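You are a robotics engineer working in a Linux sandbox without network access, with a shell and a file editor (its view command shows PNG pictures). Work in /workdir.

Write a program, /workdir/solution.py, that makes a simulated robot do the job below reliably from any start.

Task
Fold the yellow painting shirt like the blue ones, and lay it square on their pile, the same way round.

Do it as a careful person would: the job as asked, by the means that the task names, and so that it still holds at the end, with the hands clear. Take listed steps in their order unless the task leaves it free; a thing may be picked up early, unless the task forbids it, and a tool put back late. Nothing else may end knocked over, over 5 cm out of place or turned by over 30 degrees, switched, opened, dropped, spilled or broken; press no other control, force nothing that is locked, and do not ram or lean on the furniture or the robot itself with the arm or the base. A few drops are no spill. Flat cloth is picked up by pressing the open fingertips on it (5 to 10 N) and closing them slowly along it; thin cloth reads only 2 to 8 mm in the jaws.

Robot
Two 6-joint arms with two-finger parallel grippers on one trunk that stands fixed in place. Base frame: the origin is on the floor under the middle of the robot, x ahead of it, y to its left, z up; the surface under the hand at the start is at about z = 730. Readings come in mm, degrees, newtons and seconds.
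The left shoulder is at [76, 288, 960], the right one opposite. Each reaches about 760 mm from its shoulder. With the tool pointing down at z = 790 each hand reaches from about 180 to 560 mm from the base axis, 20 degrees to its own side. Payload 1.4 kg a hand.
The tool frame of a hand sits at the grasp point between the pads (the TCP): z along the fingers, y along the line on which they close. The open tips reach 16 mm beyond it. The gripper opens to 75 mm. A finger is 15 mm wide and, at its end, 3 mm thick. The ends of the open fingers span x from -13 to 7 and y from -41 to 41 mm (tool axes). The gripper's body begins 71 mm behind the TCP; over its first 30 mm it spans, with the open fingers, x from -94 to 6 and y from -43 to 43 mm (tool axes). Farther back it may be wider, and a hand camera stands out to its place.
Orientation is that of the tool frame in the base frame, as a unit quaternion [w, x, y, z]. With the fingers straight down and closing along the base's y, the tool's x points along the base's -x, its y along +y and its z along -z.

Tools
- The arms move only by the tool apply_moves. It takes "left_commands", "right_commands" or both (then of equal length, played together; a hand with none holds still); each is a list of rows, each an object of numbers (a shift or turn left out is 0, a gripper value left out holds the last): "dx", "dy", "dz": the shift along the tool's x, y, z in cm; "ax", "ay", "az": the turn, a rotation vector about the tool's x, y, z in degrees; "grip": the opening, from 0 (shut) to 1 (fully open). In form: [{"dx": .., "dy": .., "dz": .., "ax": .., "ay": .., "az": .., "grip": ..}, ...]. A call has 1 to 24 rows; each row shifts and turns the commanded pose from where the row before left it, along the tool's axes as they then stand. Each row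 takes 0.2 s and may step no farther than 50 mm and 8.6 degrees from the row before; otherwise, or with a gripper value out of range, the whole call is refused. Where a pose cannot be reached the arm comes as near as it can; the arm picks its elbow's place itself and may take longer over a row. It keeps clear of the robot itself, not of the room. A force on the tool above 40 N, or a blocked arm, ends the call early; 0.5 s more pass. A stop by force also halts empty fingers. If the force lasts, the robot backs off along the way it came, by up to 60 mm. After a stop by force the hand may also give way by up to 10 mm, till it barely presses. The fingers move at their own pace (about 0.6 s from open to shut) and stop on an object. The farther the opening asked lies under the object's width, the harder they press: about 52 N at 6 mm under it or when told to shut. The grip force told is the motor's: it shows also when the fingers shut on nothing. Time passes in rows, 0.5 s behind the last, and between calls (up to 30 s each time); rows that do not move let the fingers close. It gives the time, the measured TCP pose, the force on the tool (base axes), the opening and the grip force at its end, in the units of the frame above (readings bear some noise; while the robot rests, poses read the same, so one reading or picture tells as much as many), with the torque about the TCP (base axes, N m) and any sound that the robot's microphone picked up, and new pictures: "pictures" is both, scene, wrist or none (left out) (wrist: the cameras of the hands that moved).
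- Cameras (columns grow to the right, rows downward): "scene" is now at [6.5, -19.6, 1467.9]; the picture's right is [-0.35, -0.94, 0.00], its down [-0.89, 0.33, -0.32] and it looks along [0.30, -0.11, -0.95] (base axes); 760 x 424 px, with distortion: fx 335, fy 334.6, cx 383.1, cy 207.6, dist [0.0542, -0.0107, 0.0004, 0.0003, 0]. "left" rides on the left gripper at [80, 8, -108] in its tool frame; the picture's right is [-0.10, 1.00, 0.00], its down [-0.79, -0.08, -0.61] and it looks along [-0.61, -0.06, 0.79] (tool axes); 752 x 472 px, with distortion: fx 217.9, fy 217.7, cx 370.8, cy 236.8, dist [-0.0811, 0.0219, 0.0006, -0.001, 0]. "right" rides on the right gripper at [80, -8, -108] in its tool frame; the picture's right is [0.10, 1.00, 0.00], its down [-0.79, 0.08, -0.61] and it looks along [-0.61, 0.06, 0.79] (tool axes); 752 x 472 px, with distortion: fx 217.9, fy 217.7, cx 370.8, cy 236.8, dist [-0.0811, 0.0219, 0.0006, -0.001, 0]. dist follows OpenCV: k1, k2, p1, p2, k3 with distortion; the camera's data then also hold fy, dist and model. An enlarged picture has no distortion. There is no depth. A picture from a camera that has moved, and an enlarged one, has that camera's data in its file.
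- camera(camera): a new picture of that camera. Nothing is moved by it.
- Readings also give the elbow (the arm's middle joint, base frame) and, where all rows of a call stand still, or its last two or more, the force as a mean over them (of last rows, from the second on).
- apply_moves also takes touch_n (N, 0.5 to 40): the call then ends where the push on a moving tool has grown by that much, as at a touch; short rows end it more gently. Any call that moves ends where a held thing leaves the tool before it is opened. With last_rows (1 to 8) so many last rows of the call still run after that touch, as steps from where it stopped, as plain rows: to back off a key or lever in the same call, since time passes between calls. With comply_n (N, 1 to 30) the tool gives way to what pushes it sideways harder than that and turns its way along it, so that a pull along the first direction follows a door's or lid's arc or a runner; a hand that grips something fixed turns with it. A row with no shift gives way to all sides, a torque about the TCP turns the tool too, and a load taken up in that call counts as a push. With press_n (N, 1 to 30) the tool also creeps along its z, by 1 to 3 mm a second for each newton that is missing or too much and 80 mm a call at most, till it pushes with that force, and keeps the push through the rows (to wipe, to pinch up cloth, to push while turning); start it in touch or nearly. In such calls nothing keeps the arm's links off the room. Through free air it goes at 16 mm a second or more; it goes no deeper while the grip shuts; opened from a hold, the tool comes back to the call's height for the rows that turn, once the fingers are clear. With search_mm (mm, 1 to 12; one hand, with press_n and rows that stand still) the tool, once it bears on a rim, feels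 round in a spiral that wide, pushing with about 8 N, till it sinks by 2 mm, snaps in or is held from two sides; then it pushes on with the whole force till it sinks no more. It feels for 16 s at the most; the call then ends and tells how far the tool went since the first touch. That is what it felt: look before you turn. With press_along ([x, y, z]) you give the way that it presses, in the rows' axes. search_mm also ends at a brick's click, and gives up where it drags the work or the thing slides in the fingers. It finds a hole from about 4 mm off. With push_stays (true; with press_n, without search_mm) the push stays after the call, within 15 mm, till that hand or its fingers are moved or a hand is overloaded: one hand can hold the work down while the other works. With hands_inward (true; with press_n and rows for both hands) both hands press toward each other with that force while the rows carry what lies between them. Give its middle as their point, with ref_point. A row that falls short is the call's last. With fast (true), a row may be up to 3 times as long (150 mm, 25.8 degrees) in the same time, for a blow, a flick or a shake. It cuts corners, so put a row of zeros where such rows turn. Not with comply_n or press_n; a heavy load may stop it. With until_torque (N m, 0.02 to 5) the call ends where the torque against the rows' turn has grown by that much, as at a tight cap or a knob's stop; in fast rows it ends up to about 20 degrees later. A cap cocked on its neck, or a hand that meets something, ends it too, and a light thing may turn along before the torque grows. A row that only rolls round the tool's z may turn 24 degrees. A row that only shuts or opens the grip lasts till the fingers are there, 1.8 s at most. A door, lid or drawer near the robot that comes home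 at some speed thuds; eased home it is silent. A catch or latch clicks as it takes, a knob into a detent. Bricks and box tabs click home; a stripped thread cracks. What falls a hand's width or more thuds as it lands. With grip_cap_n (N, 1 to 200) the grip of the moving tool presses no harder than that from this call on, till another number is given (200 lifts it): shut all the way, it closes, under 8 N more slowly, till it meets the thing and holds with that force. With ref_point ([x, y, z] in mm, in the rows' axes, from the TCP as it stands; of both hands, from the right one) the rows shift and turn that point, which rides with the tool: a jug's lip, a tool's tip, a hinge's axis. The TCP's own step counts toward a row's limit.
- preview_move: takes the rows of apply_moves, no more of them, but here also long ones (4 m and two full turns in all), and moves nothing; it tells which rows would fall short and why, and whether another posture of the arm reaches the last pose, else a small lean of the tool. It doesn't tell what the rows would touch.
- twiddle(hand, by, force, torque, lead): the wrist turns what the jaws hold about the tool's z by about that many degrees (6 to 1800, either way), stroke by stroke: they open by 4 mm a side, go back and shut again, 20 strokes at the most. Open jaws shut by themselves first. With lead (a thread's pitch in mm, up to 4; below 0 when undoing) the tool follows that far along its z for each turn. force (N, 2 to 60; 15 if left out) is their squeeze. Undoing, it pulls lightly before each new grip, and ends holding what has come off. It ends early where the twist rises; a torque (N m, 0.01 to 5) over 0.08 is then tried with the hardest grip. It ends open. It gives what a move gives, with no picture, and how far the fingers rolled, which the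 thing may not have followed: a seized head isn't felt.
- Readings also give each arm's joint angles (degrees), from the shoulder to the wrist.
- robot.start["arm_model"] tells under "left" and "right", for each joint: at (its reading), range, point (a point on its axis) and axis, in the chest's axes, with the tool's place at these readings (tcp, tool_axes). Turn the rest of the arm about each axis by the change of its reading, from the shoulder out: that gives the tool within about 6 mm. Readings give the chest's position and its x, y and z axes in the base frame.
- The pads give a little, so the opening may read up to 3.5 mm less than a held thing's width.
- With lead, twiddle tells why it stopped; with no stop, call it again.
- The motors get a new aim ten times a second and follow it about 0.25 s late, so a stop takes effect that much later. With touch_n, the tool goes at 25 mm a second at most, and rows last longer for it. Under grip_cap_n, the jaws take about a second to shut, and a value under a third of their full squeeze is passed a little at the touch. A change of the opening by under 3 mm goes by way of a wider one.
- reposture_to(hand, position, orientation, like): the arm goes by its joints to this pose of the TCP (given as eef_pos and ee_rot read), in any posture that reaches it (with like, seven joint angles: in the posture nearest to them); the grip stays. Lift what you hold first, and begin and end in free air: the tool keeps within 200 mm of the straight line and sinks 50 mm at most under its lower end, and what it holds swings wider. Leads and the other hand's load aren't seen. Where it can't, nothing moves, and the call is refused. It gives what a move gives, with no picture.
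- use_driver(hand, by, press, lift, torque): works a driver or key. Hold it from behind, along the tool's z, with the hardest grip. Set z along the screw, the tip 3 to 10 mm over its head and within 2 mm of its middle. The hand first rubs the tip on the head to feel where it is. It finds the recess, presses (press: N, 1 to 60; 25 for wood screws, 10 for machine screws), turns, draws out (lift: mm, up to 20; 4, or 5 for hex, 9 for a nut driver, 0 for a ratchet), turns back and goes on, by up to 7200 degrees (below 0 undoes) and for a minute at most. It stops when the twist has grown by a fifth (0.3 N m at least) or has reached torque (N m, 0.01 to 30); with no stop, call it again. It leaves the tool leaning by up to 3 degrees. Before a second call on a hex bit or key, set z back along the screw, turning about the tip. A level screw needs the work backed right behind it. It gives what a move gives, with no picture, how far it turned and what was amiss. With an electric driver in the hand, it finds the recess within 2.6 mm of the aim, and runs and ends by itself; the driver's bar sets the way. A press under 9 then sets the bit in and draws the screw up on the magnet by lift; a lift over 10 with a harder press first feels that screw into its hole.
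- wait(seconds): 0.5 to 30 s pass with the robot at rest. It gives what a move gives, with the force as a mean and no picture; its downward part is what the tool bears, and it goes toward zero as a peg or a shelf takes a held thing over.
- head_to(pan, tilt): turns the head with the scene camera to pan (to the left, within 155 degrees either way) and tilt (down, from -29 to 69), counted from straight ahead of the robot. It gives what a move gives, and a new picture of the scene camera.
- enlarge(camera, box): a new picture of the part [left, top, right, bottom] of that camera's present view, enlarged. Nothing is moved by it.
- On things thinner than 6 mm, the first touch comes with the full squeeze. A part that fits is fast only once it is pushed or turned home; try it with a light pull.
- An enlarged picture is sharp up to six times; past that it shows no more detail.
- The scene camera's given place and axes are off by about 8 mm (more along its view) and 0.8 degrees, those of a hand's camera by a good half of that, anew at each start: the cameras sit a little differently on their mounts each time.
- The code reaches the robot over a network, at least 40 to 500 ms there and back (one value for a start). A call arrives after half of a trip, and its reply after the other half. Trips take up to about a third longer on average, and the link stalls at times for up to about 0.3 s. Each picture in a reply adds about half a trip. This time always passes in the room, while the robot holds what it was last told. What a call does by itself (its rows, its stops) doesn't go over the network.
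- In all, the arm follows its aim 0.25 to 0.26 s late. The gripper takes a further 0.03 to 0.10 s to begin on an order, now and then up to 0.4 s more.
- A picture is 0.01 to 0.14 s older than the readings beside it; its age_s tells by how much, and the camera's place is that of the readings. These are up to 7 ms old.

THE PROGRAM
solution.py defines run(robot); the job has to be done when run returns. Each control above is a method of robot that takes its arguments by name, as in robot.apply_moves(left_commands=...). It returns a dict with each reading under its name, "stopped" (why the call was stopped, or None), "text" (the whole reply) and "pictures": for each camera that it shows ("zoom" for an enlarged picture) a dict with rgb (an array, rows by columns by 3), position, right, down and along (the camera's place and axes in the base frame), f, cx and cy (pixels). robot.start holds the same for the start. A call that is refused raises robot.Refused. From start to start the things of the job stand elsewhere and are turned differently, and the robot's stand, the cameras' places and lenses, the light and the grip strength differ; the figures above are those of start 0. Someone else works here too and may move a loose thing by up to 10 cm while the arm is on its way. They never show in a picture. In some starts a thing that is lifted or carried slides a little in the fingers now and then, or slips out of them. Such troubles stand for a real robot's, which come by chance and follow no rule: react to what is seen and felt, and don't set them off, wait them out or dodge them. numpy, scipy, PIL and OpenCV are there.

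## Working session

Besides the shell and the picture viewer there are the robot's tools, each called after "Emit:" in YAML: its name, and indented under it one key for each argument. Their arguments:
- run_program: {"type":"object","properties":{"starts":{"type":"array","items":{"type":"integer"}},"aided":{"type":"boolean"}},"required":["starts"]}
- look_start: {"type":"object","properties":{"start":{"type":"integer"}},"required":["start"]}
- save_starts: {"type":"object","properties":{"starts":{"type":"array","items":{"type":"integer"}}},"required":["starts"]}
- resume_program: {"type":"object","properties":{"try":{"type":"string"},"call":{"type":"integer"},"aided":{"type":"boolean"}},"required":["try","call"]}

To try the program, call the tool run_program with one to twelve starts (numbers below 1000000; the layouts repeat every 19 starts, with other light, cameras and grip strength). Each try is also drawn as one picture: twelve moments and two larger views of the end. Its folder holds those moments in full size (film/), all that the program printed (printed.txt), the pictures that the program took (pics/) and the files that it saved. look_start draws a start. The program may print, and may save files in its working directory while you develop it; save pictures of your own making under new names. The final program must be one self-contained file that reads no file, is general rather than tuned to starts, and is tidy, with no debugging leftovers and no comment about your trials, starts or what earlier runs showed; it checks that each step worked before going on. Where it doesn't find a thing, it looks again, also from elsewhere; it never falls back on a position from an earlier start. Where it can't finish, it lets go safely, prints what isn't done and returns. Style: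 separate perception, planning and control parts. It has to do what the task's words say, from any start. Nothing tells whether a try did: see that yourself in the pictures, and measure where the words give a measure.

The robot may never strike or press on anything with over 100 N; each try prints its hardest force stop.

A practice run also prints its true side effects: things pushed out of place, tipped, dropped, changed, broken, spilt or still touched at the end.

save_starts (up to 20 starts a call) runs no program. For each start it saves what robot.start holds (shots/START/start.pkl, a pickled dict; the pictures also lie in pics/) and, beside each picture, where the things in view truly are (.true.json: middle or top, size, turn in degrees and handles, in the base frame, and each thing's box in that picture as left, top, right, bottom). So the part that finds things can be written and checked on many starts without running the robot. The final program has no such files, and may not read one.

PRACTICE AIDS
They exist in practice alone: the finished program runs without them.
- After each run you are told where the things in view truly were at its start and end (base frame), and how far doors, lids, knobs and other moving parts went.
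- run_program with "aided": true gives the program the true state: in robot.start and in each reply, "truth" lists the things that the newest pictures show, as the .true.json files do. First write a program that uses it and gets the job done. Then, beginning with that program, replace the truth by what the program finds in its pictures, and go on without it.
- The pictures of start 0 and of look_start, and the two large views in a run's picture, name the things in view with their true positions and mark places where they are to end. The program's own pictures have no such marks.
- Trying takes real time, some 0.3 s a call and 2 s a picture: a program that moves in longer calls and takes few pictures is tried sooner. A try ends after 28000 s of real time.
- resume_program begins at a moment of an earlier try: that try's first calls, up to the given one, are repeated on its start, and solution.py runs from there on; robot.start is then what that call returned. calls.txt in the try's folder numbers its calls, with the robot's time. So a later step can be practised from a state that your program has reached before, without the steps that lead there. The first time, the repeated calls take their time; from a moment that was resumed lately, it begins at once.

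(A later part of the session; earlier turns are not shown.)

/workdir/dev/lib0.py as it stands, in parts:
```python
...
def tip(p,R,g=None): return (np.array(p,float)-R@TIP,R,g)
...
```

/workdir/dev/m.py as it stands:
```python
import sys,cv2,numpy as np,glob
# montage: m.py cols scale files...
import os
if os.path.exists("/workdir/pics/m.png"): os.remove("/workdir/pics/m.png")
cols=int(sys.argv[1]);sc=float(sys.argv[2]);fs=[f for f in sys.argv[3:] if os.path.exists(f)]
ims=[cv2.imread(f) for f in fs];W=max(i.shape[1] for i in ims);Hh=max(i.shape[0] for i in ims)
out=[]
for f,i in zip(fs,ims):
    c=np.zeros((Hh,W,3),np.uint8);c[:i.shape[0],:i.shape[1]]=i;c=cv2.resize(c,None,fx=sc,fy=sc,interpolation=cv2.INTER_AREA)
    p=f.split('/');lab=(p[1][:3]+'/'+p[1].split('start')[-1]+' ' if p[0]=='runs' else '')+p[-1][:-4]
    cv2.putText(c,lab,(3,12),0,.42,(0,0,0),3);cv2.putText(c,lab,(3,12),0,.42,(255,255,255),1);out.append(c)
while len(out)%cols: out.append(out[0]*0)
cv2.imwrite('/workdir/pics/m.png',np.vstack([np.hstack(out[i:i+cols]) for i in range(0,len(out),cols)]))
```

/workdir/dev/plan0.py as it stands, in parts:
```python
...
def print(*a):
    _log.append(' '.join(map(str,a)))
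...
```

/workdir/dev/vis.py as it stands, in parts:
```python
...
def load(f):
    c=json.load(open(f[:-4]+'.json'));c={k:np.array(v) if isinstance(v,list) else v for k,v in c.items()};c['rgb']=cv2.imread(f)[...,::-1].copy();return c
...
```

```bash
cd /workdir && P=runs/008_start4/pics; Ls=($(ls $P/*left.png)); Rs=($(ls $P/*right.png)); python3 dev/m.py 3 .8 $(ls $P/*zoom.png) ${Ls[1]} ${Ls[2]} ${Rs[1]} ${Rs[10]} ${Rs[11]} ${Rs[12]}
```

```text
(no output)
```

View /workdir/pics/m.png

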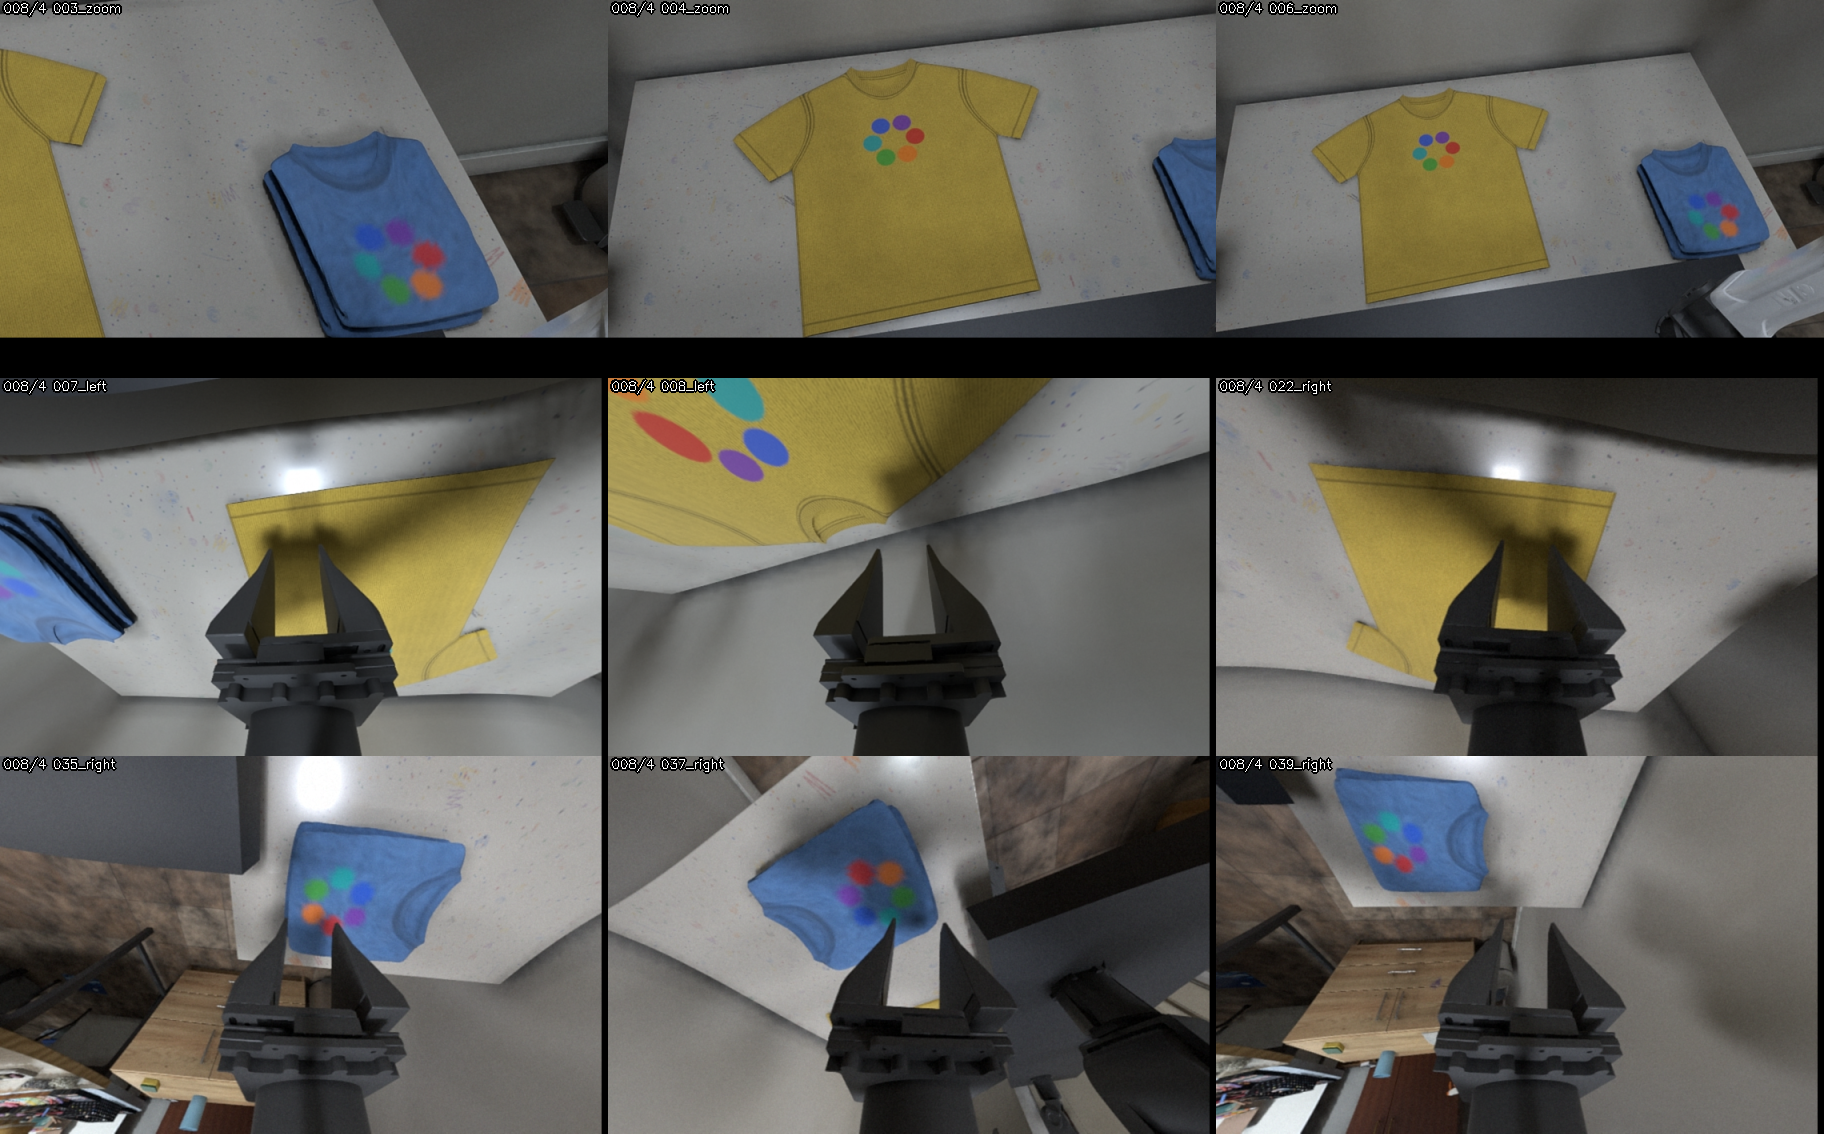

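```bash
mkdir -p /workdir/src && cd /workdir && cat > src/a_head.py <<'E'
"""Fold the yellow shirt like the blue ones and lay it square on their pile.

The job takes three holds:
1. Both hands lift the shirt by one side fold and lay it down to and fro, which
   leaves a strip, face up, with both sides and sleeves underneath.
2. Both hands lift the strip by its middle and lay it down doubled: the packet.
3. The right hand takes the packet by its fold and draws it onto the pile.

Lengths are in mm and angles in degrees, in the base frame unless said otherwise.
"""
from dataclasses import dataclass, field, replace

import cv2
import numpy as np
from scipy import ndimage
from scipy.optimize import least_squares
from scipy.spatial.transform import Rotation, Slerp

LEFT, RIGHT = "left", "right"
BOTH = (LEFT, RIGHT)

TABLE_Z = 730.0
CLOTH_Z = TABLE_Z + 2
PILE_TOP = TABLE_Z + 42

# The plate that carries the arms, as two opposite corners.
PLATE = np.array([[-60.0, -400.0, 868.0], [160.0, 400.0, 893.0]])

# The left half of the shirt's cut: distance from the hem, distance from the middle line.
HALF_CUT = np.array([(0, 166.5), (268, 165), (255, 201), (345, 253), (403, 163),
                     (436, 70), (450, 53), (438, 30), (435, 0)])
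SHIRT_CUT = np.vstack([HALF_CUT, HALF_CUT[-2::-1] * [1, -1]])


class Trouble(Exception):
    """A step did not come out as it should."""


# ======================================================================================
# Geometry
# ======================================================================================

def unit(angle):
    """The horizontal direction with this heading."""
    return np.array([np.cos(np.radians(angle)), np.sin(np.radians(angle))])


def heading_of(vector):
    return float(np.degrees(np.arctan2(vector[1], vector[0])))


def wrap(angle):
    return (angle + 180) % 360 - 180


def at(point, z):
    return np.array([point[0], point[1], z], float)


@dataclass
class Frame:
    """A place and a heading on the table; coordinates are (along, to the left)."""
    origin: np.ndarray
    heading: float

    @property
    def axes(self):
        return np.array([unit(self.heading), unit(self.heading + 90)])

    def to_base(self, points):
        return self.origin + np.asarray(points, float) @ self.axes

    def to_own(self, points):
        return (np.asarray(points, float) - self.origin) @ self.axes.T


@dataclass
class Rectangle(Frame):
    """A frame in the middle of something oblong."""
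    length: float
    width: float


TIP_IN_TOOL = np.array([-3.0, 0.0, 16.0])


@dataclass
class Pose:
    """The point between the fingertips, and the tool's axes as columns."""
    tip: np.ndarray
    axes: np.ndarray

    @property
    def tcp(self):
        return self.tip - self.axes @ TIP_IN_TOOL


E
cat > src/b_perception.py <<'E'
# ======================================================================================
# Perception
# ======================================================================================

YELLOW_HUE, BLUE_HUE = 25, 106


class View:
    """A picture together with its camera."""

    def __init__(self, picture):
        self.rgb = np.ascontiguousarray(picture["rgb"], np.uint8)
        self.position = np.array(picture["position"], float)
        self.axes = np.array([picture[name] for name in ("right", "down", "along")], float)
        self.matrix = np.array([[picture["f"], 0, picture["cx"]],
                                [0, picture.get("fy", picture["f"]), picture["cy"]], [0, 0, 1]])
        self.distortion = np.array(picture.get("dist", np.zeros(5)), float)

    def rays(self, pixels):
        flat = cv2.undistortPointsIter(np.asarray(pixels, float).reshape(-1, 1, 2), self.matrix,
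                                       self.distortion, None, None, (3, 50, 1e-8))[:, 0]
        rays = np.c_[flat, np.ones(len(flat))] @ self.axes
        return rays / np.linalg.norm(rays, axis=1, keepdims=True)

    def pixels(self, points):
        own = (np.asarray(points, float) - self.position) @ self.axes.T
        return cv2.projectPoints(own, np.zeros(3), np.zeros(3), self.matrix, self.distortion)[0][:, 0]

    def on_level(self, pixels, z):
        return hit_level(self.position, self.rays(pixels), z)

    def colour_mask(self, hue):
        """The pixels of cloth with this hue, cut off at a share of its own saturation."""
        hsv = cv2.cvtColor(cv2.GaussianBlur(self.rgb, (3, 3), 0), cv2.COLOR_RGB2HSV).astype(float)
        saturation = hsv[..., 1] * (abs(hsv[..., 0] - hue) <= 7) * (hsv[..., 2] > 22)
        strong = saturation[(saturation > 100) & (hsv[..., 2] > 70)]
        limit = 0.66 * np.median(strong) if len(strong) else 255
        mask = (saturation > limit).astype(np.uint8)
        mask = cv2.morphologyEx(mask, cv2.MORPH_CLOSE, np.ones((3, 3)))
        return cv2.morphologyEx(mask, cv2.MORPH_OPEN, np.ones((3, 3)))


def hit_level(position, rays, z):
    """Where rays from this position come down to the height z."""
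    return position[:2] + rays[:, :2] * (z - position[2]) / np.minimum(rays[:, 2:], -0.02)


def hidden(position, points, balls):
    """Which points the plate, or any of the balls (x, y, z, radius), hides from this position."""
    lines = points - position
    with np.errstate(divide="ignore", invalid="ignore"):
        shares = (PLATE[:, None] + [[[-12]], [[12]]] - position) / lines
    behind_plate = np.maximum(shares.min(0).max(1), 0) < np.minimum(shares.max(0).min(1), 1)
    centres = balls[:, :3] - position
    share = np.clip(lines @ centres.T / (lines ** 2).sum(1, keepdims=True), 0, 1)
    miss = np.linalg.norm(share[..., None] * lines[:, None] - centres, axis=2)
    return behind_plate | (miss < balls[:, 3]).any(1)


def area_of(outline):
    return cv2.contourArea(np.asarray(outline, np.float32))


class Shape:
    """Cloth of one hue seen from above: what all the outlines share, less the holes of the print.

    Its rim may lie at any of the heights; the print lies at the last of them.
    """

    MARGIN = 150

    def __init__(self, hue, heights, outlines, holes=()):
        self.hue, self.heights, self.holes = hue, heights, holes
        self.corner = np.floor(outlines[0].min(0)) - self.MARGIN
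        self.size = (np.ptp(outlines[0], axis=0) + 2 * self.MARGIN).astype(int)[::-1]
        self.grid = np.min([self.draw([outline]) for outline in outlines], 0)
        self.area = float(self.grid.sum())
        self.rim_field = self.distance_field(self.grid)
        self.print_field = self.distance_field(1 - self.draw(holes))
        rims = cv2.findContours(self.grid, cv2.RETR_EXTERNAL, cv2.CHAIN_APPROX_NONE)[0]
        self.outline = max(rims, key=len)[:, 0] + self.corner if rims else outlines[0]

    def draw(self, outlines):
        grid = np.zeros(self.size, np.uint8)
        for outline in outlines:
            cv2.fillPoly(grid, [np.round(outline - self.corner).astype(np.int32)], 1)
        return grid

    @staticmethod
    def distance_field(grid):
        outside = cv2.distanceTransform(1 - grid, cv2.DIST_L2, 5)
        inside = cv2.distanceTransform(grid, cv2.DIST_L2, 5)
        return cv2.GaussianBlur(np.clip(outside - inside, -400, 400), (0, 0), 1.0)

    def read(self, distances, points):
        return ndimage.map_coordinates(distances, (points - self.corner).T[::-1], output=float,
                                       order=1, mode="nearest")

    def beyond(self, points):
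        """How far points lie outside the rim; below zero inside."""
        return self.read(self.rim_field, points)

    def miss(self, position, rays):
        """By how much rays miss the nearest edge of the colour, be it rim or print."""
        rim = np.min([self.beyond(hit_level(position, rays, z)) for z in self.heights], 0)
        dots = self.read(self.print_field, hit_level(position, rays, self.heights[-1]))
        return np.maximum(rim, dots)

    @property
    def print_middle(self):
        if not self.holes:
            return None
        return np.average([hole.mean(0) for hole in self.holes], 0, [area_of(h) for h in self.holes])


def find_cloth(view, hue, heights):
    """The largest piece of cloth with this hue, or None."""
    contours, family = cv2.findContours(view.colour_mask(hue), cv2.RETR_CCOMP, cv2.CHAIN_APPROX_NONE)
    outer = [i for i, contour in enumerate(contours)
             if family[0, i, 3] < 0 and cv2.contourArea(contour) > 800]
    if not outer:
        return None
    best = max(outer, key=lambda i: cv2.contourArea(contours[i]))
    holes = [view.on_level(contour[:, 0], heights[-1])
             for i, contour in enumerate(contours) if family[0, i, 3] == best]
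    return Shape(hue, heights, [view.on_level(contours[best][:, 0], z) for z in heights],
                 [hole for hole in holes if area_of(hole) > 150])


def fit_cut(shape, view, balls):
    """Lay the shirt's cut over a shape. Gives the hem's frame, the scale and the share that fits."""
    rim = shape.outline[::4]
    rim = rim[~hidden(view.position, np.c_[rim, np.full(len(rim), CLOTH_Z)], balls)]
    if len(rim) < 50:
        return Frame(np.zeros(2), 0), 1.0, 0.0
    cut = Shape(YELLOW_HUE, (CLOTH_Z,), [SHIRT_CUT])

    def misfit(x):
        return np.r_[cut.beyond(Frame(x[:2], x[2]).to_own(rim) / (1 + x[3] / 100)), [x[3]] * 5]

    fits = []
    for heading in range(-135, 181, 45):
        x = np.r_[rim.mean(0) - 240 * unit(heading), heading, 0]
        for softness in (20, 2):
            fit = least_squares(misfit, x, loss="cauchy", f_scale=softness, max_nfev=30)
            x = fit.x
        fits.append(fit)
    fit = min(fits, key=lambda fit: fit.cost)
    return Frame(fit.x[:2], wrap(fit.x[2])), 1 + fit.x[3] / 100, float(np.mean(abs(fit.fun) < 6))


def fit_rectangle(shape, heading):
    """The rectangle along a shape's four sides, headed as near to this heading as may be."""
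    body = cv2.morphologyEx(shape.grid, cv2.MORPH_OPEN, cv2.getStructuringElement(cv2.MORPH_ELLIPSE, (61, 61)))
    middle, _, turn = cv2.minAreaRect(cv2.findNonZero(body if body.any() else shape.grid))
    frame = Frame(shape.corner + middle, heading + (turn - heading + 45) % 90 - 45)

    def misfit(x):
        return (abs(Frame(x[:2], x[2]).to_own(shape.outline)) - x[3:] / 2).max(1)

    x = np.r_[frame.origin, frame.heading, 2 * np.percentile(abs(frame.to_own(shape.outline)), 90, axis=0)]
    x = least_squares(misfit, x, loss="cauchy", f_scale=5).x
    return Rectangle(x[:2], x[2], x[3], x[4])


def locate_hand(view, read, shape, balls):
    """The true pose of a hand, from where its camera sees a known shape; and the share that fits."""
    mask = view.colour_mask(shape.hue)
    contours = [c[:, 0] for c in cv2.findContours(mask, cv2.RETR_LIST, cv2.CHAIN_APPROX_NONE)[0] if len(c) > 30]
    if not contours:
        return read, 0.0
    pixels = np.vstack(contours)[::2]
    rays = view.rays(pixels)
    ground = hit_level(view.position, rays, shape.heights[0])
    usable = ((pixels > 3).all(1) & (pixels < np.array(mask.shape[::-1]) - 4).all(1)
              & (rays[:, 2] < -0.25) & (shape.beyond(ground) < 120)
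              & ~hidden(view.position, np.c_[ground, np.full(len(ground), shape.heights[0])], balls))
    rays = rays[usable]
    if len(rays) < 60:
        return read, 0.0
    weights = np.minimum(1, 1.3 * -rays[:, 2]) ** 1.5

    def misfit(x):
        turn = Rotation.from_rotvec(x[3:], degrees=True).as_matrix()
        return weights * shape.miss(read.tip + x[:3] + turn @ (view.position - read.tip), rays @ turn.T)

    def softened(x, softness):
        misses = misfit(x)
        return np.r_[misses / np.sqrt(softness ** 2 + misses ** 2), x[:3] / 16, x[3:] / 4]

    fits = []
    for first in ((0, 0), (25, 0), (-25, 0), (0, 25), (0, -25)):
        x = np.r_[first, np.full(4, 0.1)]
        for softness in (15, 5, 2):
            fit = least_squares(softened, x, args=(softness,), x_scale=[3, 3, 3, 1, 1, 1], max_nfev=25)
            x = fit.x
        fits.append(fit)
    x = min(fits, key=lambda fit: fit.cost).x
    true = Pose(read.tip + x[:3], Rotation.from_rotvec(x[3:], degrees=True).as_matrix() @ read.axes)
    return true, float(np.mean(abs(misfit(x)) < 3.5))


E
cat > dev/cal.py <<'E'
import pickle,sys,time
for f in('a_head','b_perception'): exec(open(f'/workdir/src/{f}.py').read())
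np.set_printoptions(precision=1,suppress=True,linewidth=200)
def rd(r,h):
    R=Rotation.from_quat(np.roll(r[h+'_ee_rot'],-1)).as_matrix();return Pose(np.array(r[h+'_eef_pos'])+R@TIP_IN_TOOL,R)
def own(p,w):
    b=[(-3,s*(w/2+y),z,r) for s in(1,-1) for y,z,r in((2,8,15),(3,-8,18),(6,-26,23),(8,-48,28))]+[(-20,s*25,-86,38) for s in(1,-1)]+[(-44,0,-130,42)]
    b=np.array(b,float);return np.c_[p.tcp+b[:,:3]@p.axes.T,b[:,3]]
ALL={}
for st in sys.argv[1:]:
    T,D=pickle.load(open(f'/workdir/runs/008_start{st}/data.pkl','rb'))
    y=[t for t in T if 'yellow' in t['name']][0];c=np.array(y['own_corners'])[:,:2];o=(c[0]+c[1])/2;tf=Frame(o,heading_of(np.array(y['neck'][:2])-o))
    V=[View(d[2]['pictures']['zoom']) for d in D[:3]];none=np.zeros((0,4))
    sh=find_cloth(V[1],YELLOW_HUE,(CLOTH_Z,));t=time.time();fr,sc,q=fit_cut(sh,V[1],none)
    pile=find_cloth(V[2],BLUE_HUE,(735,750,768));pr=fit_rectangle(pile,0);tp=np.array([t for t in T if 'folded' in t['name']][0]['centre'][:2])
    print('==',st,'hem err',fr.origin-o,'%.1f sc %.3f q %.2f t%.1f'%(fr.heading-tf.heading,sc,q,time.time()-t),len(sh.holes),'pile',pr.origin-tp,'%.1f %.0f %.0f'%(pr.heading,pr.length,pr.width),len(pile.holes))
    m=Shape(YELLOW_HUE,(CLOTH_Z,),[tf.to_base(SHIRT_CUT)],[tf.to_base(fr.to_own(h)/sc) for h in sh.holes])
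    for n,h,r in D[3:]:
        p=rd(r,h);t=time.time();tr,q=locate_hand(View(r['pictures'][h]),p,pile if n=='pile' else m,own(p,r[h+'_width']))
        e=tr.tip-p.tip;rv=Rotation.from_matrix(tr.axes@p.axes.T).as_rotvec(degrees=True)
        if n=='pile': e[:2]-=pr.origin-tp
        ALL.setdefault((st,h),[]).append((n,r[h+'_joint angles'],p.tip,p.axes,e,rv,q))
        if st in sys.argv[1:3]: print(h[0],'%4s'%n,p.tip.round(),'e',e,'rot',rv,'tool',p.axes.T@rv,'q%.2f t%.1f'%(q,time.time()-t))
pickle.dump(ALL,open('/tmp/cal.pkl','wb'))
E
python3 dev/cal.py 4 3 11 18 2 12
```

```text
== 4 hem err [-0.9 -5.4] 0.7 sc 0.971 q 0.92 t0.3 1 pile [-8.4  7.1] 1.1 206 170 1
l  hem [253. -95. 802.] e [ 0.9  5.7 -2.3] rot [-1.9 -0.1 -2.6] tool [1.5 0.  2.9] q1.00 t0.2
l   sh [605. 112. 815.] e [1.6 6.7 1.2] rot [ 0.8 -1.3 -1.4] tool [-0.2 -1.2  1.7] q0.90 t0.5
l    a [300. 171. 849.] e [0.6 0.8 0.7] rot [-1.1  0.3 -2.9] tool [ 1.3 -1.3  2.5] q0.90 t0.2
l    a [449.  91. 831.] e [ 4.   3.4 -1.2] rot [-2.2 -0.5 -2.9] tool [2.1 0.3 3.1] q0.86 t0.4
l    a [340. -32. 830.] e [-0.4  2.7 -3.8] rot [-0.3  0.3 -3. ] tool [1.  0.  2.9] q0.95 t0.2
l    a [517.  99. 896.] e [ 7.5  3.2 -5. ] rot [-1.7  0.4 -3.4] tool [ 1.8 -2.2  2.5] q0.99 t0.3
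l    a [401.   0. 948.] e [10.6 -1.8 -2.4] rot [-1.4  1.6 -2.6] tool [ 1.2 -2.2  2.3] q0.94 t0.3
l    a [379. 100. 849.] e [-1.4  1.3  0.9] rot [-1.4 -0.1 -2.7] tool [1.  0.9 2.7] q1.00 t0.2
l    a [300. 171. 849.] e [0.8 1.5 0.4] rot [-1.2  0.1 -3. ] tool [ 1.1 -1.5  2.6] q0.90 t0.3
r  hem [247.  89. 800.] e [ 14.  -25.2  -1.9] rot [-3.5  0.3  0.3] tool [3.4 0.5 0.2] q0.91 t0.2
r   sh [615. -79. 814.] e [ 12.8 -16.2 -10.9] rot [-1.1  2.   0.3] tool [ 0.2  2.2 -0.6] q0.93 t0.5
r    a [ 300. -170.  850.] e [ 11.1 -14.3   1.9] rot [-1.6  2.   0.2] tool [-0.7  2.4 -0.6] q0.80 t0.2
r    a [451. -90. 831.] e [  5.5 -20.7  -2.4] rot [-1.8  2.1  0.6] tool [ 2.5  1.4 -0.5] q0.94 t0.2
r    a [341.  30. 827.] e [ 13.5 -23.2  -0.8] rot [-3.2  1.3  0.2] tool [ 2.4  2.3 -0.9] q0.90 t0.2
r    a [518. -99. 897.] e [ 20.4 -10.  -11.2] rot [-0.   3.5  1.6] tool [-3.3  1.2 -1.5] q0.92 t0.2
r    a [402.  -4. 947.] e [18.1 -6.5 -2.4] rot [-1.8  3.5  0.1] tool [-3.9  0.6  0. ] q0.93 t0.2
r    a [ 379. -101.  848.] e [ -3.4 -19.5   0.5] rot [-2.6  2.6  0.3] tool [ 3.7 -0.3 -0.3] q0.96 t0.2
r    a [ 300. -170.  850.] e [ 12.9 -13.7   3. ] rot [-1.9  2.1  0.4] tool [-0.7  2.7 -0.8] q0.81 t0.1
r pile [ 212. -483.  860.] e [ 5.4  2.  -5.2] rot [1.9 0.2 1. ] tool [ 0.2  1.9 -1. ] q0.97 t0.5
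r pile [ 214. -484.  861.] e [24.3  4.2 -0.8] rot [5.2 1.4 2.2] tool [-3.8 -3.8 -2.2] q0.92 t0.5
r pile [ 436. -482. 1011.] e [ -5.8  16.1 -17.4] rot [-3.2  3.3  0.7] tool [ 3.1 -2.9 -1.8] q0.80 t0.4
== 3 hem err [-3.4 17.9] 0.5 sc 1.009 q 0.88 t0.2 1 pile [-11.4  14.2] 1.2 209 172 1
l  hem [296. -81. 803.] e [-5.3  2.4 -1.4] rot [-0.6 -0.9 -2.5] tool [ 0.6 -0.9  2.5] q1.00 t0.1
l   sh [659. 102. 810.] e [-2.1 -0.6 -7.9] rot [ 1.  -1.2 -2. ] tool [ 0.3 -0.9  2.3] q0.97 t0.5
l    a [300. 168. 849.] e [-5.8  6.2  0.3] rot [ 0.1  0.  -2.5] tool [ 0.5 -0.6  2.4] q0.99 t0.2
l    a [449.  89. 832.] e [-1.3 -1.6 -3.1] rot [-0.7 -0.8 -2.4] tool [ 0.7 -0.5  2.5] q0.92 t0.3
l    a [340. -30. 828.] e [-6.5  2.3 -4.7] rot [ 0.6 -0.5 -2.2] tool [-0.3 -0.4  2.3] q0.99 t0.2
l    a [519.  99. 897.] e [ 0.4  1.9 -5.9] rot [ 0.2  0.5 -2.7] tool [ 0.9 -0.5  2.6] q0.94 t0.2
l    a [401.  -0. 948.] e [ 3.6  7.5 -2.5] rot [-0.2  0.7 -2. ] tool [ 0.7 -0.7  1.9] q0.93 t0.3
l    a [379. 100. 848.] e [-4.2 -3.  -2.7] rot [ 0.2 -0.9 -2.5] tool [ 0.5 -0.7  2.5] q0.99 t0.4
l    a [300. 170. 849.] e [-6.6  3.2 -2.3] rot [ 0.7 -0.5 -2.2] tool [-0.5 -0.1  2.3] q0.98 t0.3
r  hem [300. 105. 801.] e [ 0.5 -2.7  2.5] rot [-1.3 -0.6 -1.6] tool [ 1.2 -0.6  1.6] q0.97 t0.2
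r   sh [658. -87. 813.] e [-3.1 -6.  -2.5] rot [ 0.8  0.2 -1.1] tool [0.  0.  1.3] q0.95 t0.5
r    a [ 302. -169.  849.] e [-5.3  3.4  1.5] rot [-4.  -1.  -1.6] tool [3.3 2.9 0.2] q0.93 t0.2
r    a [450. -89. 831.] e [-0.2 -2.8  4.2] rot [ 0.  -0.4 -1.2] tool [-0.2 -0.4  1.1] q0.93 t0.3
r    a [339.  30. 827.] e [-3.9 -4.5  4.7] rot [-0.6 -0.2 -1.4] tool [0.9 0.1 1.3] q0.99 t0.2
r    a [520. -98. 898.] e [ 2.  -5.2  1.2] rot [ 0.6  1.3 -0.8] tool [-1.2  0.5  1. ] q0.92 t0.4
r    a [401.  -1. 947.] e [  3.9 -10.1   5.4] rot [-0.4  0.8 -1.6] tool [-0.8  0.3  1.7] q0.94 t0.3
r    a [380. -99. 848.] e [-3.4 -0.7  4.6] rot [-0.7 -0.7 -1.2] tool [-0.1 -1.   1.2] q1.00 t0.3
r    a [ 300. -170.  850.] e [-4.6  3.3  4.8] rot [-4.4 -0.7 -1.7] tool [3.2 3.4 0.5] q0.92 t0.3
r pile [ 263. -483.  860.] e [10.2  2.1  6.1] rot [ 1.1 -1.3 -0.6] tool [-1.3  1.1  0.6] q0.98 t0.7
r pile [ 263. -483.  860.] e [  5.  -12.7   7. ] rot [ 5.  -1.3  0.9] tool [-1.4 -5.  -0.8] q0.95 t0.5
r pile [ 488. -483. 1010.] e [10.  18.9 -4.5] rot [-3.2  1.2 -0.9] tool [ 1.2 -3.3 -0.2] q0.79 t0.9
== 11 hem err [-12.5  -1.3] 0.5 sc 0.996 q 0.96 t0.3 1 pile [-18.    3.8] 0.8 207 171 1
== 18 hem err [-16.7   5. ] 0.4 sc 0.975 q 0.89 t0.3 1 pile [-29.1  12.7] 1.1 204 168 1
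== 2 hem err [-0. -4.] -0.5 sc 1.002 q 0.89 t0.2 1 pile [-16.   -9.4] -0.1 212 176 1
== 12 hem err [18.7 -6. ] 0.5 sc 1.013 q 0.89 t0.3 1 pile [11.9 -8.7] 0.2 213 176 1
```

```bash
cd /workdir && cat > /tmp/mk.py <<'E'
import pickle,sys
for f in('a_head','b_perception'): exec(open(f'/workdir/src/{f}.py').read())
out=[]
for st in (4,3):
    T,D=pickle.load(open(f'/workdir/runs/008_start{st}/data.pkl','rb'))
    for i,cam,hue,box in((1,'zoom',25,(280,40)),(2,'zoom',106,(470,130)),(14,'right',25,(80,100)),(21,'right',106,(340,70))):
        v=View(D[i][2]['pictures'][cam]);m=v.colour_mask(hue);x,y=box
        im=cv2.resize(v.rgb[y:y+200,x:x+245,::-1],None,fx=2,fy=2,interpolation=cv2.INTER_NEAREST);mm=cv2.resize(m[y:y+200,x:x+245],None,fx=2,fy=2,interpolation=cv2.INTER_NEAREST)
        cv2.drawContours(im,cv2.findContours(mm,1,1)[0],-1,(255,0,255),1);out.append(im)
cv2.imwrite('pics/m.png',np.vstack([np.hstack(out[:4]),np.hstack(out[4:])]))
print([t for t in T if 'folded' in t['name']])
E
python3 /tmp/mk.py
```

```text
[{'name': 'folded painting shirt', 'centre': [358.0, -483.0, 761.0], 'size': [189.0, 229.0, 21.0], 'yaw': -89.0, 'tilt': 0, 'foot_top_z': [751.0, 772.0]}, {'name': 'folded painting shirt', 'centre': [356.0, -480.0, 740.0], 'size': [189.0, 229.0, 21.0], 'yaw': -91.0, 'tilt': 0, 'foot_top_z': [728.0, 752.0]}]
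```

View /workdir/pics/m.png

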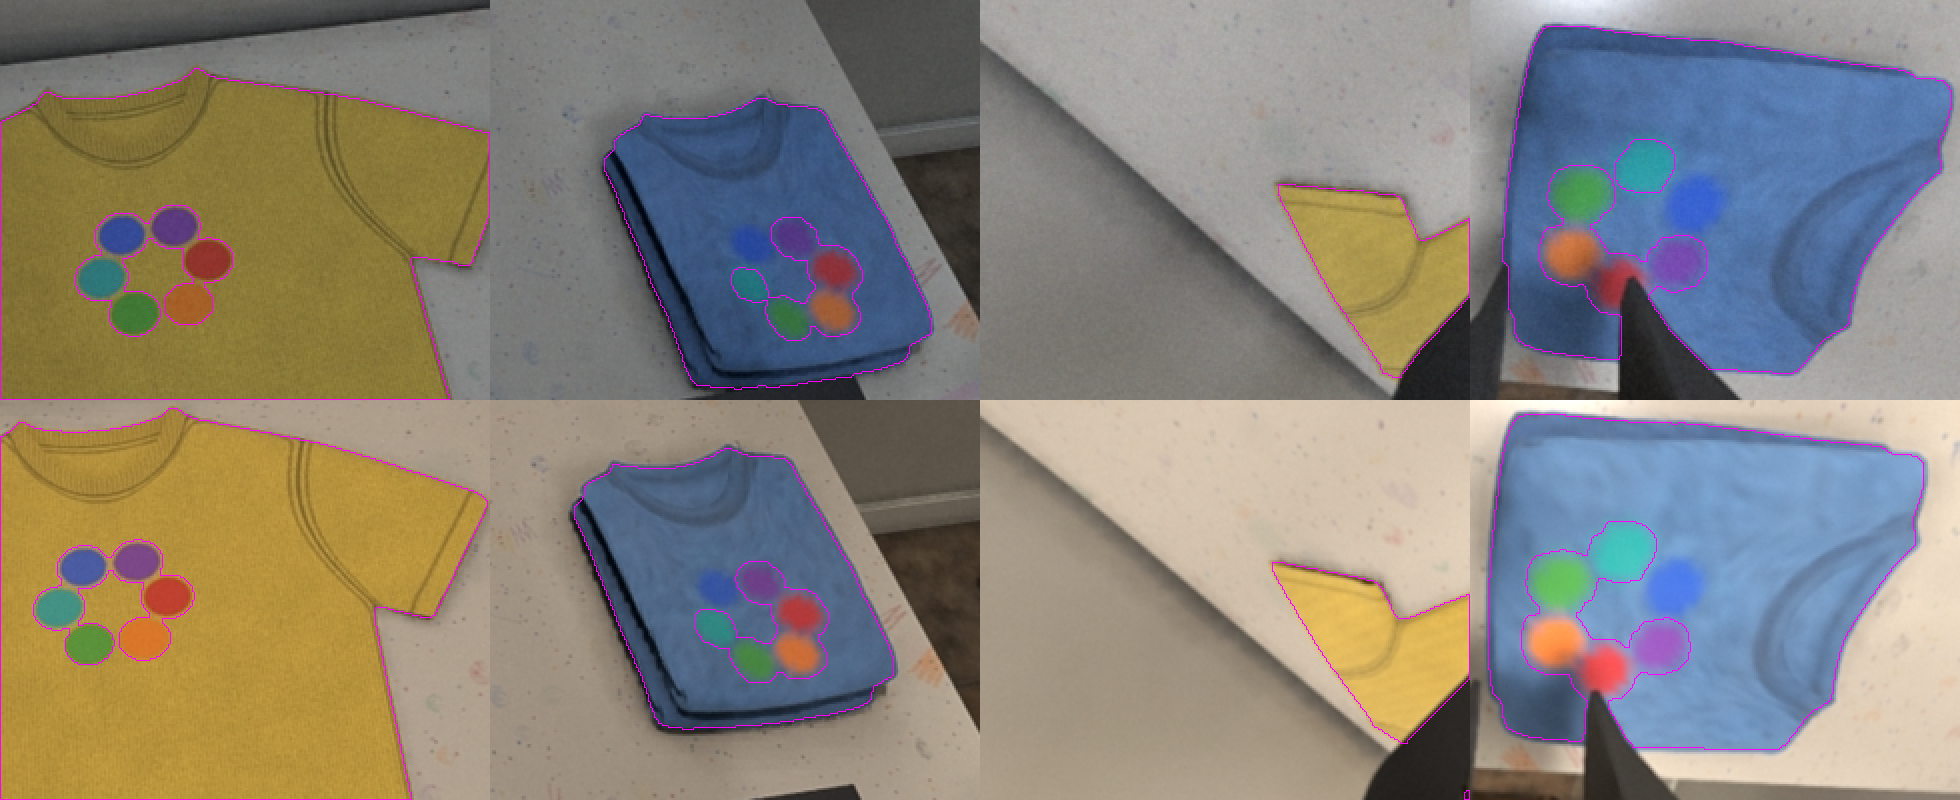

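```bash
cd /workdir && python3 - <<'E'
import re
s=open('src/b_perception.py').read()
a=s.index('    def colour_mask');b=s.index('def hit_level')
s=s[:a]+'''    def colour_edges(self, hue):
        """The closed edges, in pixels, of all cloth with this hue."""
        fine = cv2.resize(cv2.GaussianBlur(self.rgb, (3, 3), 0.6), None, fx=2, fy=2)
        hsv = cv2.cvtColor(fine, cv2.COLOR_RGB2HSV).astype(np.int16)
        saturation = hsv[..., 1] * (abs(hsv[..., 0] - hue) <= HUE_SPREAD[hue]) * (hsv[..., 2] > 16)
        strong = saturation[(saturation > 80) & (hsv[..., 2] > 70)]
        limit = 0.58 * np.percentile(strong, 70) if len(strong) else 255
        mask = cv2.medianBlur((saturation > limit).astype(np.uint8), 5)
        contours = cv2.findContours(mask, cv2.RETR_LIST, cv2.CHAIN_APPROX_NONE)[0]
        return [contour[::2, 0] / 2 - 0.25 for contour in contours if len(contour) > 60]


'''+s[b:]
s=s.replace('YELLOW_HUE, BLUE_HUE = 25, 106\n','YELLOW_HUE, BLUE_HUE = 24, 106\nHUE_SPREAD = {YELLOW_HUE: 7, BLUE_HUE: 10}\n')
s=s.replace('''        for outline in outlines:
            cv2.fillPoly(grid, [np.round(outline - self.corner).astype(np.int32)], 1)
''','''        if len(outlines):
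            cv2.fillPoly(grid, [np.round(line - self.corner).astype(np.int32) for line in outlines], 1)
''')
a=s.index('    contours, family');b=s.index('def fit_cut')
s=s[:a]+'''    edges = sorted(view.colour_edges(hue), key=area_of)
    if not edges or area_of(edges[-1]) < 800:
        return None
    rim = edges.pop()
    holes = [view.on_level(edge, heights[-1]) for edge in edges
             if cv2.pointPolygonTest(rim.astype(np.float32), edge.mean(0), True) > 12]
    return Shape(hue, heights, [view.on_level(rim, z) for z in heights],
                 [hole for hole in holes if area_of(hole) > 150])


'''+s[b:]
s=s.replace('''    mask = view.colour_mask(shape.hue)
    contours = [c[:, 0] for c in cv2.findContours(mask, cv2.RETR_LIST, cv2.CHAIN_APPROX_NONE)[0] if len(c) > 30]
    if not contours:
        return read, 0.0
    pixels = np.vstack(contours)[::2]
''','''    edges = view.colour_edges(shape.hue)
    if not edges:
        return read, 0.0
    pixels = np.vstack(edges)[::2]
''').replace('np.array(mask.shape[::-1])','np.array(view.rgb.shape[1::-1])')
open('src/b_perception.py','w').write(s)
E
python3 dev/cal.py 4 3 11 18 2 12 | grep -E "==|pile"; cat > /tmp/fit.py <<'E'
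import pickle,numpy as np
from scipy.spatial.transform import Rotation as Rot
np.set_printoptions(precision=1,suppress=True,linewidth=200)
ALL=pickle.load(open('/tmp/cal.pkl','rb'));M=pickle.load(open('/workdir/shots/3/start.pkl','rb'))['arm_model']
def jac(h,q):
    m=M[h];P=np.array(m['point'],float);A=np.array(m['axis'],float);t=np.array(m['tcp'],float)
    for i in range(7):
        R=Rot.from_rotvec(A[i]*np.radians(q[i]-m['at'][i]));P[i+1:]=P[i]+R.apply(P[i+1:]-P[i]) if i<6 else P[i+1:];A[i+1:]=R.apply(A[i+1:]) if i<6 else A[i+1:];t=P[i]+R.apply(t-P[i])
    k=[0,1,3,4,5,6];return P[k]+[0,0,960],A[k]
for (st,h),D in ALL.items():
    X=[];Y=[];W=[]
    for n,q,tip,R,e,rv,ql in D:
        P,A=jac(h,q);J=np.r_[np.cross(A,tip-P).T*np.pi/180,A.T];sag=J[:,1]*(np.hypot(*(P[4]-P[0])[:2])-350)/200
        X.append(np.c_[J,np.r_[R,np.zeros((3,3))],sag]);Y.append(np.r_[e,rv]);W.append(np.r_[[.5]*3,[2]*3]*(n!='pile'))
    X=np.array(X);Y=np.array(Y);W=np.array(W);pr=np.diag(1/np.r_[1,1,1,2,2,2,3,3,3,1])
    x=np.linalg.lstsq(np.r_[(X*W[...,None]).reshape(-1,10),pr],np.r_[(Y*W).ravel(),np.zeros(10)],rcond=None)[0];res=Y-X@x;ok=W[:,0]>0
    print(st,h[0],x,'raw',np.sqrt((Y[ok]**2).mean(0)),'res',res[ok].std(0),'hem',res[0],'sh',res[1],'q%.2f'%min(d[-1] for d in D[:9]))
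E
python3 /tmp/fit.py
```

```text
== 4 hem err [-2.6 -5.1] 0.5 sc 0.976 q 0.93 t0.2 3 pile [-8.4  7. ] 1.0 207 172 2
r pile [ 212. -483.  860.] e [ 5.2  0.5 -7. ] rot [ 2.5 -0.3  1. ] tool [-0.3  2.5 -1. ] q0.96 t0.3
r pile [ 214. -484.  861.] e [24.9  5.4  0.2] rot [4.8 1.8 1.8] tool [-4.  -3.3 -1.8] q0.92 t0.3
r pile [ 436. -482. 1011.] e [ -6.8  16.1 -16.3] rot [-3.1  3.   0.7] tool [ 2.8 -2.8 -1.8] q0.80 t0.3
== 3 hem err [-3.9 17.8] 0.4 sc 1.012 q 0.87 t0.3 3 pile [-11.4  14.3] 1.0 210 174 2
r pile [ 263. -483.  860.] e [10.7  2.7  7.4] rot [ 1.1 -1.  -0.4] tool [-1.   1.1  0.4] q0.98 t0.3
r pile [ 263. -483.  860.] e [  5.5 -11.8   9. ] rot [ 4.6 -0.8  0.6] tool [-1.7 -4.4 -0.6] q0.95 t0.3
r pile [ 488. -483. 1010.] e [ 9.3 17.3 -2.8] rot [-2.8  0.9 -0.9] tool [ 1.  -2.9 -0. ] q0.79 t0.4
== 11 hem err [-13.1  -1.3] 0.5 sc 0.999 q 0.95 t0.2 3 pile [-18.    3.8] 0.9 208 172 2
== 18 hem err [-16.9   5. ] 0.4 sc 0.977 q 0.89 t0.2 4 pile [-29.   12.7] 1.1 205 170 2
== 2 hem err [-0.5 -4. ] -0.5 sc 1.005 q 0.89 t0.2 2 pile [-16.1  -9.5] -0.1 213 177 2
== 12 hem err [18.3 -5.9] 0.4 sc 1.016 q 0.87 t0.2 4 pile [11.8 -8.8] 0.2 214 178 2
4 l [-0.8  0.6  0.6 -1.8 -1.6 -3.4  0.8  2.3 -4.5 -0. ] raw [5.2 3.5 3.2 1.3 0.8 2.8] res [1.9 1.3 2.3 0.5 0.7 0.5] hem [-1.4  3.7 -1.3 -0.  -1.  -0.2] sh [-0.6 -0.1  3.5  0.6 -0.9  1.3] q0.87
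4 r [-1.3  2.4 -2.7  3.2  0.2 -1.7 -5.7 -9.8 -0.2 -0.1] raw [13.5 17.   5.5  2.4  2.5  0.5] res [2.5 4.7 2.8 0.9 0.7 0.3] hem [ 1.8 -4.7  2.7 -1.4 -1.  -0.1] sh [ 5.2  9.1 -1.9  0.9 -0.1  0.5] q0.80
3 l [-0.   0.2  0.9 -1.2 -0.1 -2.5  3.9 -1.9 -2.3  0.1] raw [4.1 3.  4.6 0.8 0.6 2.4] res [1.8 1.7 1.8 0.4 0.6 0.3] hem [-0.7  2.   1.1 -0.3 -0.8  0. ] sh [ 0.3 -1.1 -0.1 -0.3 -0.7  0. ] q0.66
3 r [-0.1  1.1 -1.1  1.   0.8  1.   2.   0.  -5.6 -0.2] raw [3.  4.5 4.3 1.8 0.6 1.3] res [2.7 3.  1.7 1.4 0.7 0.4] hem [ 0.8 -0.8 -1.  -0.2 -0.3 -0.4] sh [ 0.4 -1.1 -1.1  0.8 -0.4  0.4] q0.58
11 l [-0.7  2.2 -1.5  0.8 -0.5 -1.3 -1.4  3.3 -2.5 -0.3] raw [6.8 5.2 4.9 0.9 1.5 0.7] res [2.5 2.3 1.3 0.4 0.4 0.4] hem [-0.1  3.5 -0.   0.1 -0.4 -0. ] sh [ 2.6 -3.8  1.4  0.3  0.1  1. ] q0.90
11 r [-0.1  0.1  1.2 -3.   0.2  2.7  2.  -0.9 -3.2  0.2] raw [4.4 2.9 5.3 1.5 1.5 2.8] res [2.1 1.7 3.3 0.6 0.4 0.7] hem [-3.8 -1.6  0.7  0.2 -0.6 -0.1] sh [-4.1 -1.6  4.7 -0.7 -0.9 -1.9] q0.66
18 l [ 0.4 -1.3  3.1 -5.1 -1.9 -1.2 -2.3  0.5 -7.5  0.3] raw [ 2.3 12.3  4.4  3.4  2.   1.9] res [1.6 4.5 2.8 0.7 0.6 0.8] hem [-1.8  1.1 -0.2 -1.8 -0.5 -0.1] sh [-5.6  9.7  4.1  1.  -1.1  2.3] q0.64
18 r [-0.9 -1.1  1.4  0.1  0.6  3.4 -2.7  2.5  7.6  0.5] raw [4.7 7.4 9.  1.5 1.3 4.2] res [3.  3.3 3.4 1.  1.  0.5] hem [-2.1 -5.4  2.5 -1.4 -0.6 -0. ] sh [-0.9  3.7  0.3  0.5 -0.1  0.3] q0.89
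2 l [ 0.6  0.4  0.3 -1.   2.1 -3.2  2.2  4.2 -1.2  0.1] raw [6.7 5.9 4.1 2.2 1.7 3.3] res [3.2 1.2 2.1 0.5 0.4 0.2] hem [ 1.1  1.6  1.8 -0.3 -0.7 -0.2] sh [ 2.9  0.7  0.1 -0.1 -0.2  0. ] q0.91
2 r [-0.7  0.6 -0.4  1.2  0.5  3.5  4.  -0.6 -5.5  0.1] raw [4.6 8.8 4.  1.1 1.1 4.2] res [1.1 2.  2.2 0.5 0.5 0.4] hem [ 0.3 -3.5 -1.5 -0.5 -0.3 -0. ] sh [ 0.4  1.9  1.5 -0.  -0.7 -1. ] q0.88
12 l [-0.4 -1.4  2.9 -2.6 -0.1 -0.7  2.6 -6.3 -0.   0.7] raw [6.6 3.9 7.7 1.  1.3 1. ] res [3.7 3.2 3.5 0.9 0.9 0.9] hem [-4.   5.   2.4  0.7 -0.4 -0.1] sh [-7.2  2.4  6.3  0.9 -0.3  2.2] q0.89
12 r [ 0.1 -0.3  0.6 -1.   0.6 -1.4 -5.8  3.9 -0.   0.2] raw [5.8 5.1 2.4 0.6 1.  1.4] res [1.6 1.1 1.9 0.6 0.3 0.4] hem [ 2.3 -1.  -0.3 -0.3 -0.5 -0.3] sh [ 2.7  0.4 -0.8  0.9 -0.5  0.9] q0.84
```

```bash
cd /workdir && cat > /tmp/tp.py <<'E'
import pickle,sys
for f in('a_head','b_perception'): exec(open(f'/workdir/src/{f}.py').read())
im=np.full((980,620,3),255,np.uint8);px=lambda p:np.round(np.c_[np.abs(p[:,1])*2+20,940-p[:,0]*2]).astype(np.int32)
for g in range(0,460,50): cv2.line(im,(0,940-2*g),(620,940-2*g),(220,220,220));cv2.line(im,(20+2*g,0),(20+2*g,980),(220,220,220))
for st in (4,3,11,18,2,12):
    T,D=pickle.load(open(f'/workdir/runs/008_start{st}/data.pkl','rb'));V=View(D[1][2]['pictures']['zoom']);sh=find_cloth(V,YELLOW_HUE,(CLOTH_Z,));fr,sc,q=fit_cut(sh,V,np.zeros((0,4)))
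    o=fr.to_own(sh.outline)/sc
    for p,s in zip(px(o),o[:,1]): im[p[1],p[0]]=(255,0,0) if s>0 else (0,150,0)
cv2.polylines(im,[px(HALF_CUT)],False,(0,0,255))
T=[]
for i in range(19):
    s=pickle.load(open(f'shots/{i}/start.pkl','rb'))
    for h in BOTH:
        if len(T)>=18: break
        v=View(s['pictures'][h]);R=Rotation.from_quat(np.roll(s[h+'_ee_rot'],-1)).as_matrix();w=s[h+'_width']/2
        c=cv2.resize(v.rgb[185:265,290:470,::-1],None,fx=2,fy=2,interpolation=cv2.INTER_CUBIC)
        for p in v.pixels(np.array(s[h+'_eef_pos'])+np.array([[x,y,16] for x in(0,) for y in(-w,w)])@R.T): cv2.circle(c,tuple(np.round((p-[290,185])*2+.5).astype(int)),2,(0,0,255),-1)
        T.append(c)
G=np.vstack([np.hstack(T[i:i+3]) for i in range(0,18,3)])
cv2.imwrite('pics/m.png',np.hstack([im[10:970],G]))
E
python3 /tmp/tp.py
```

```text
(no output)
```

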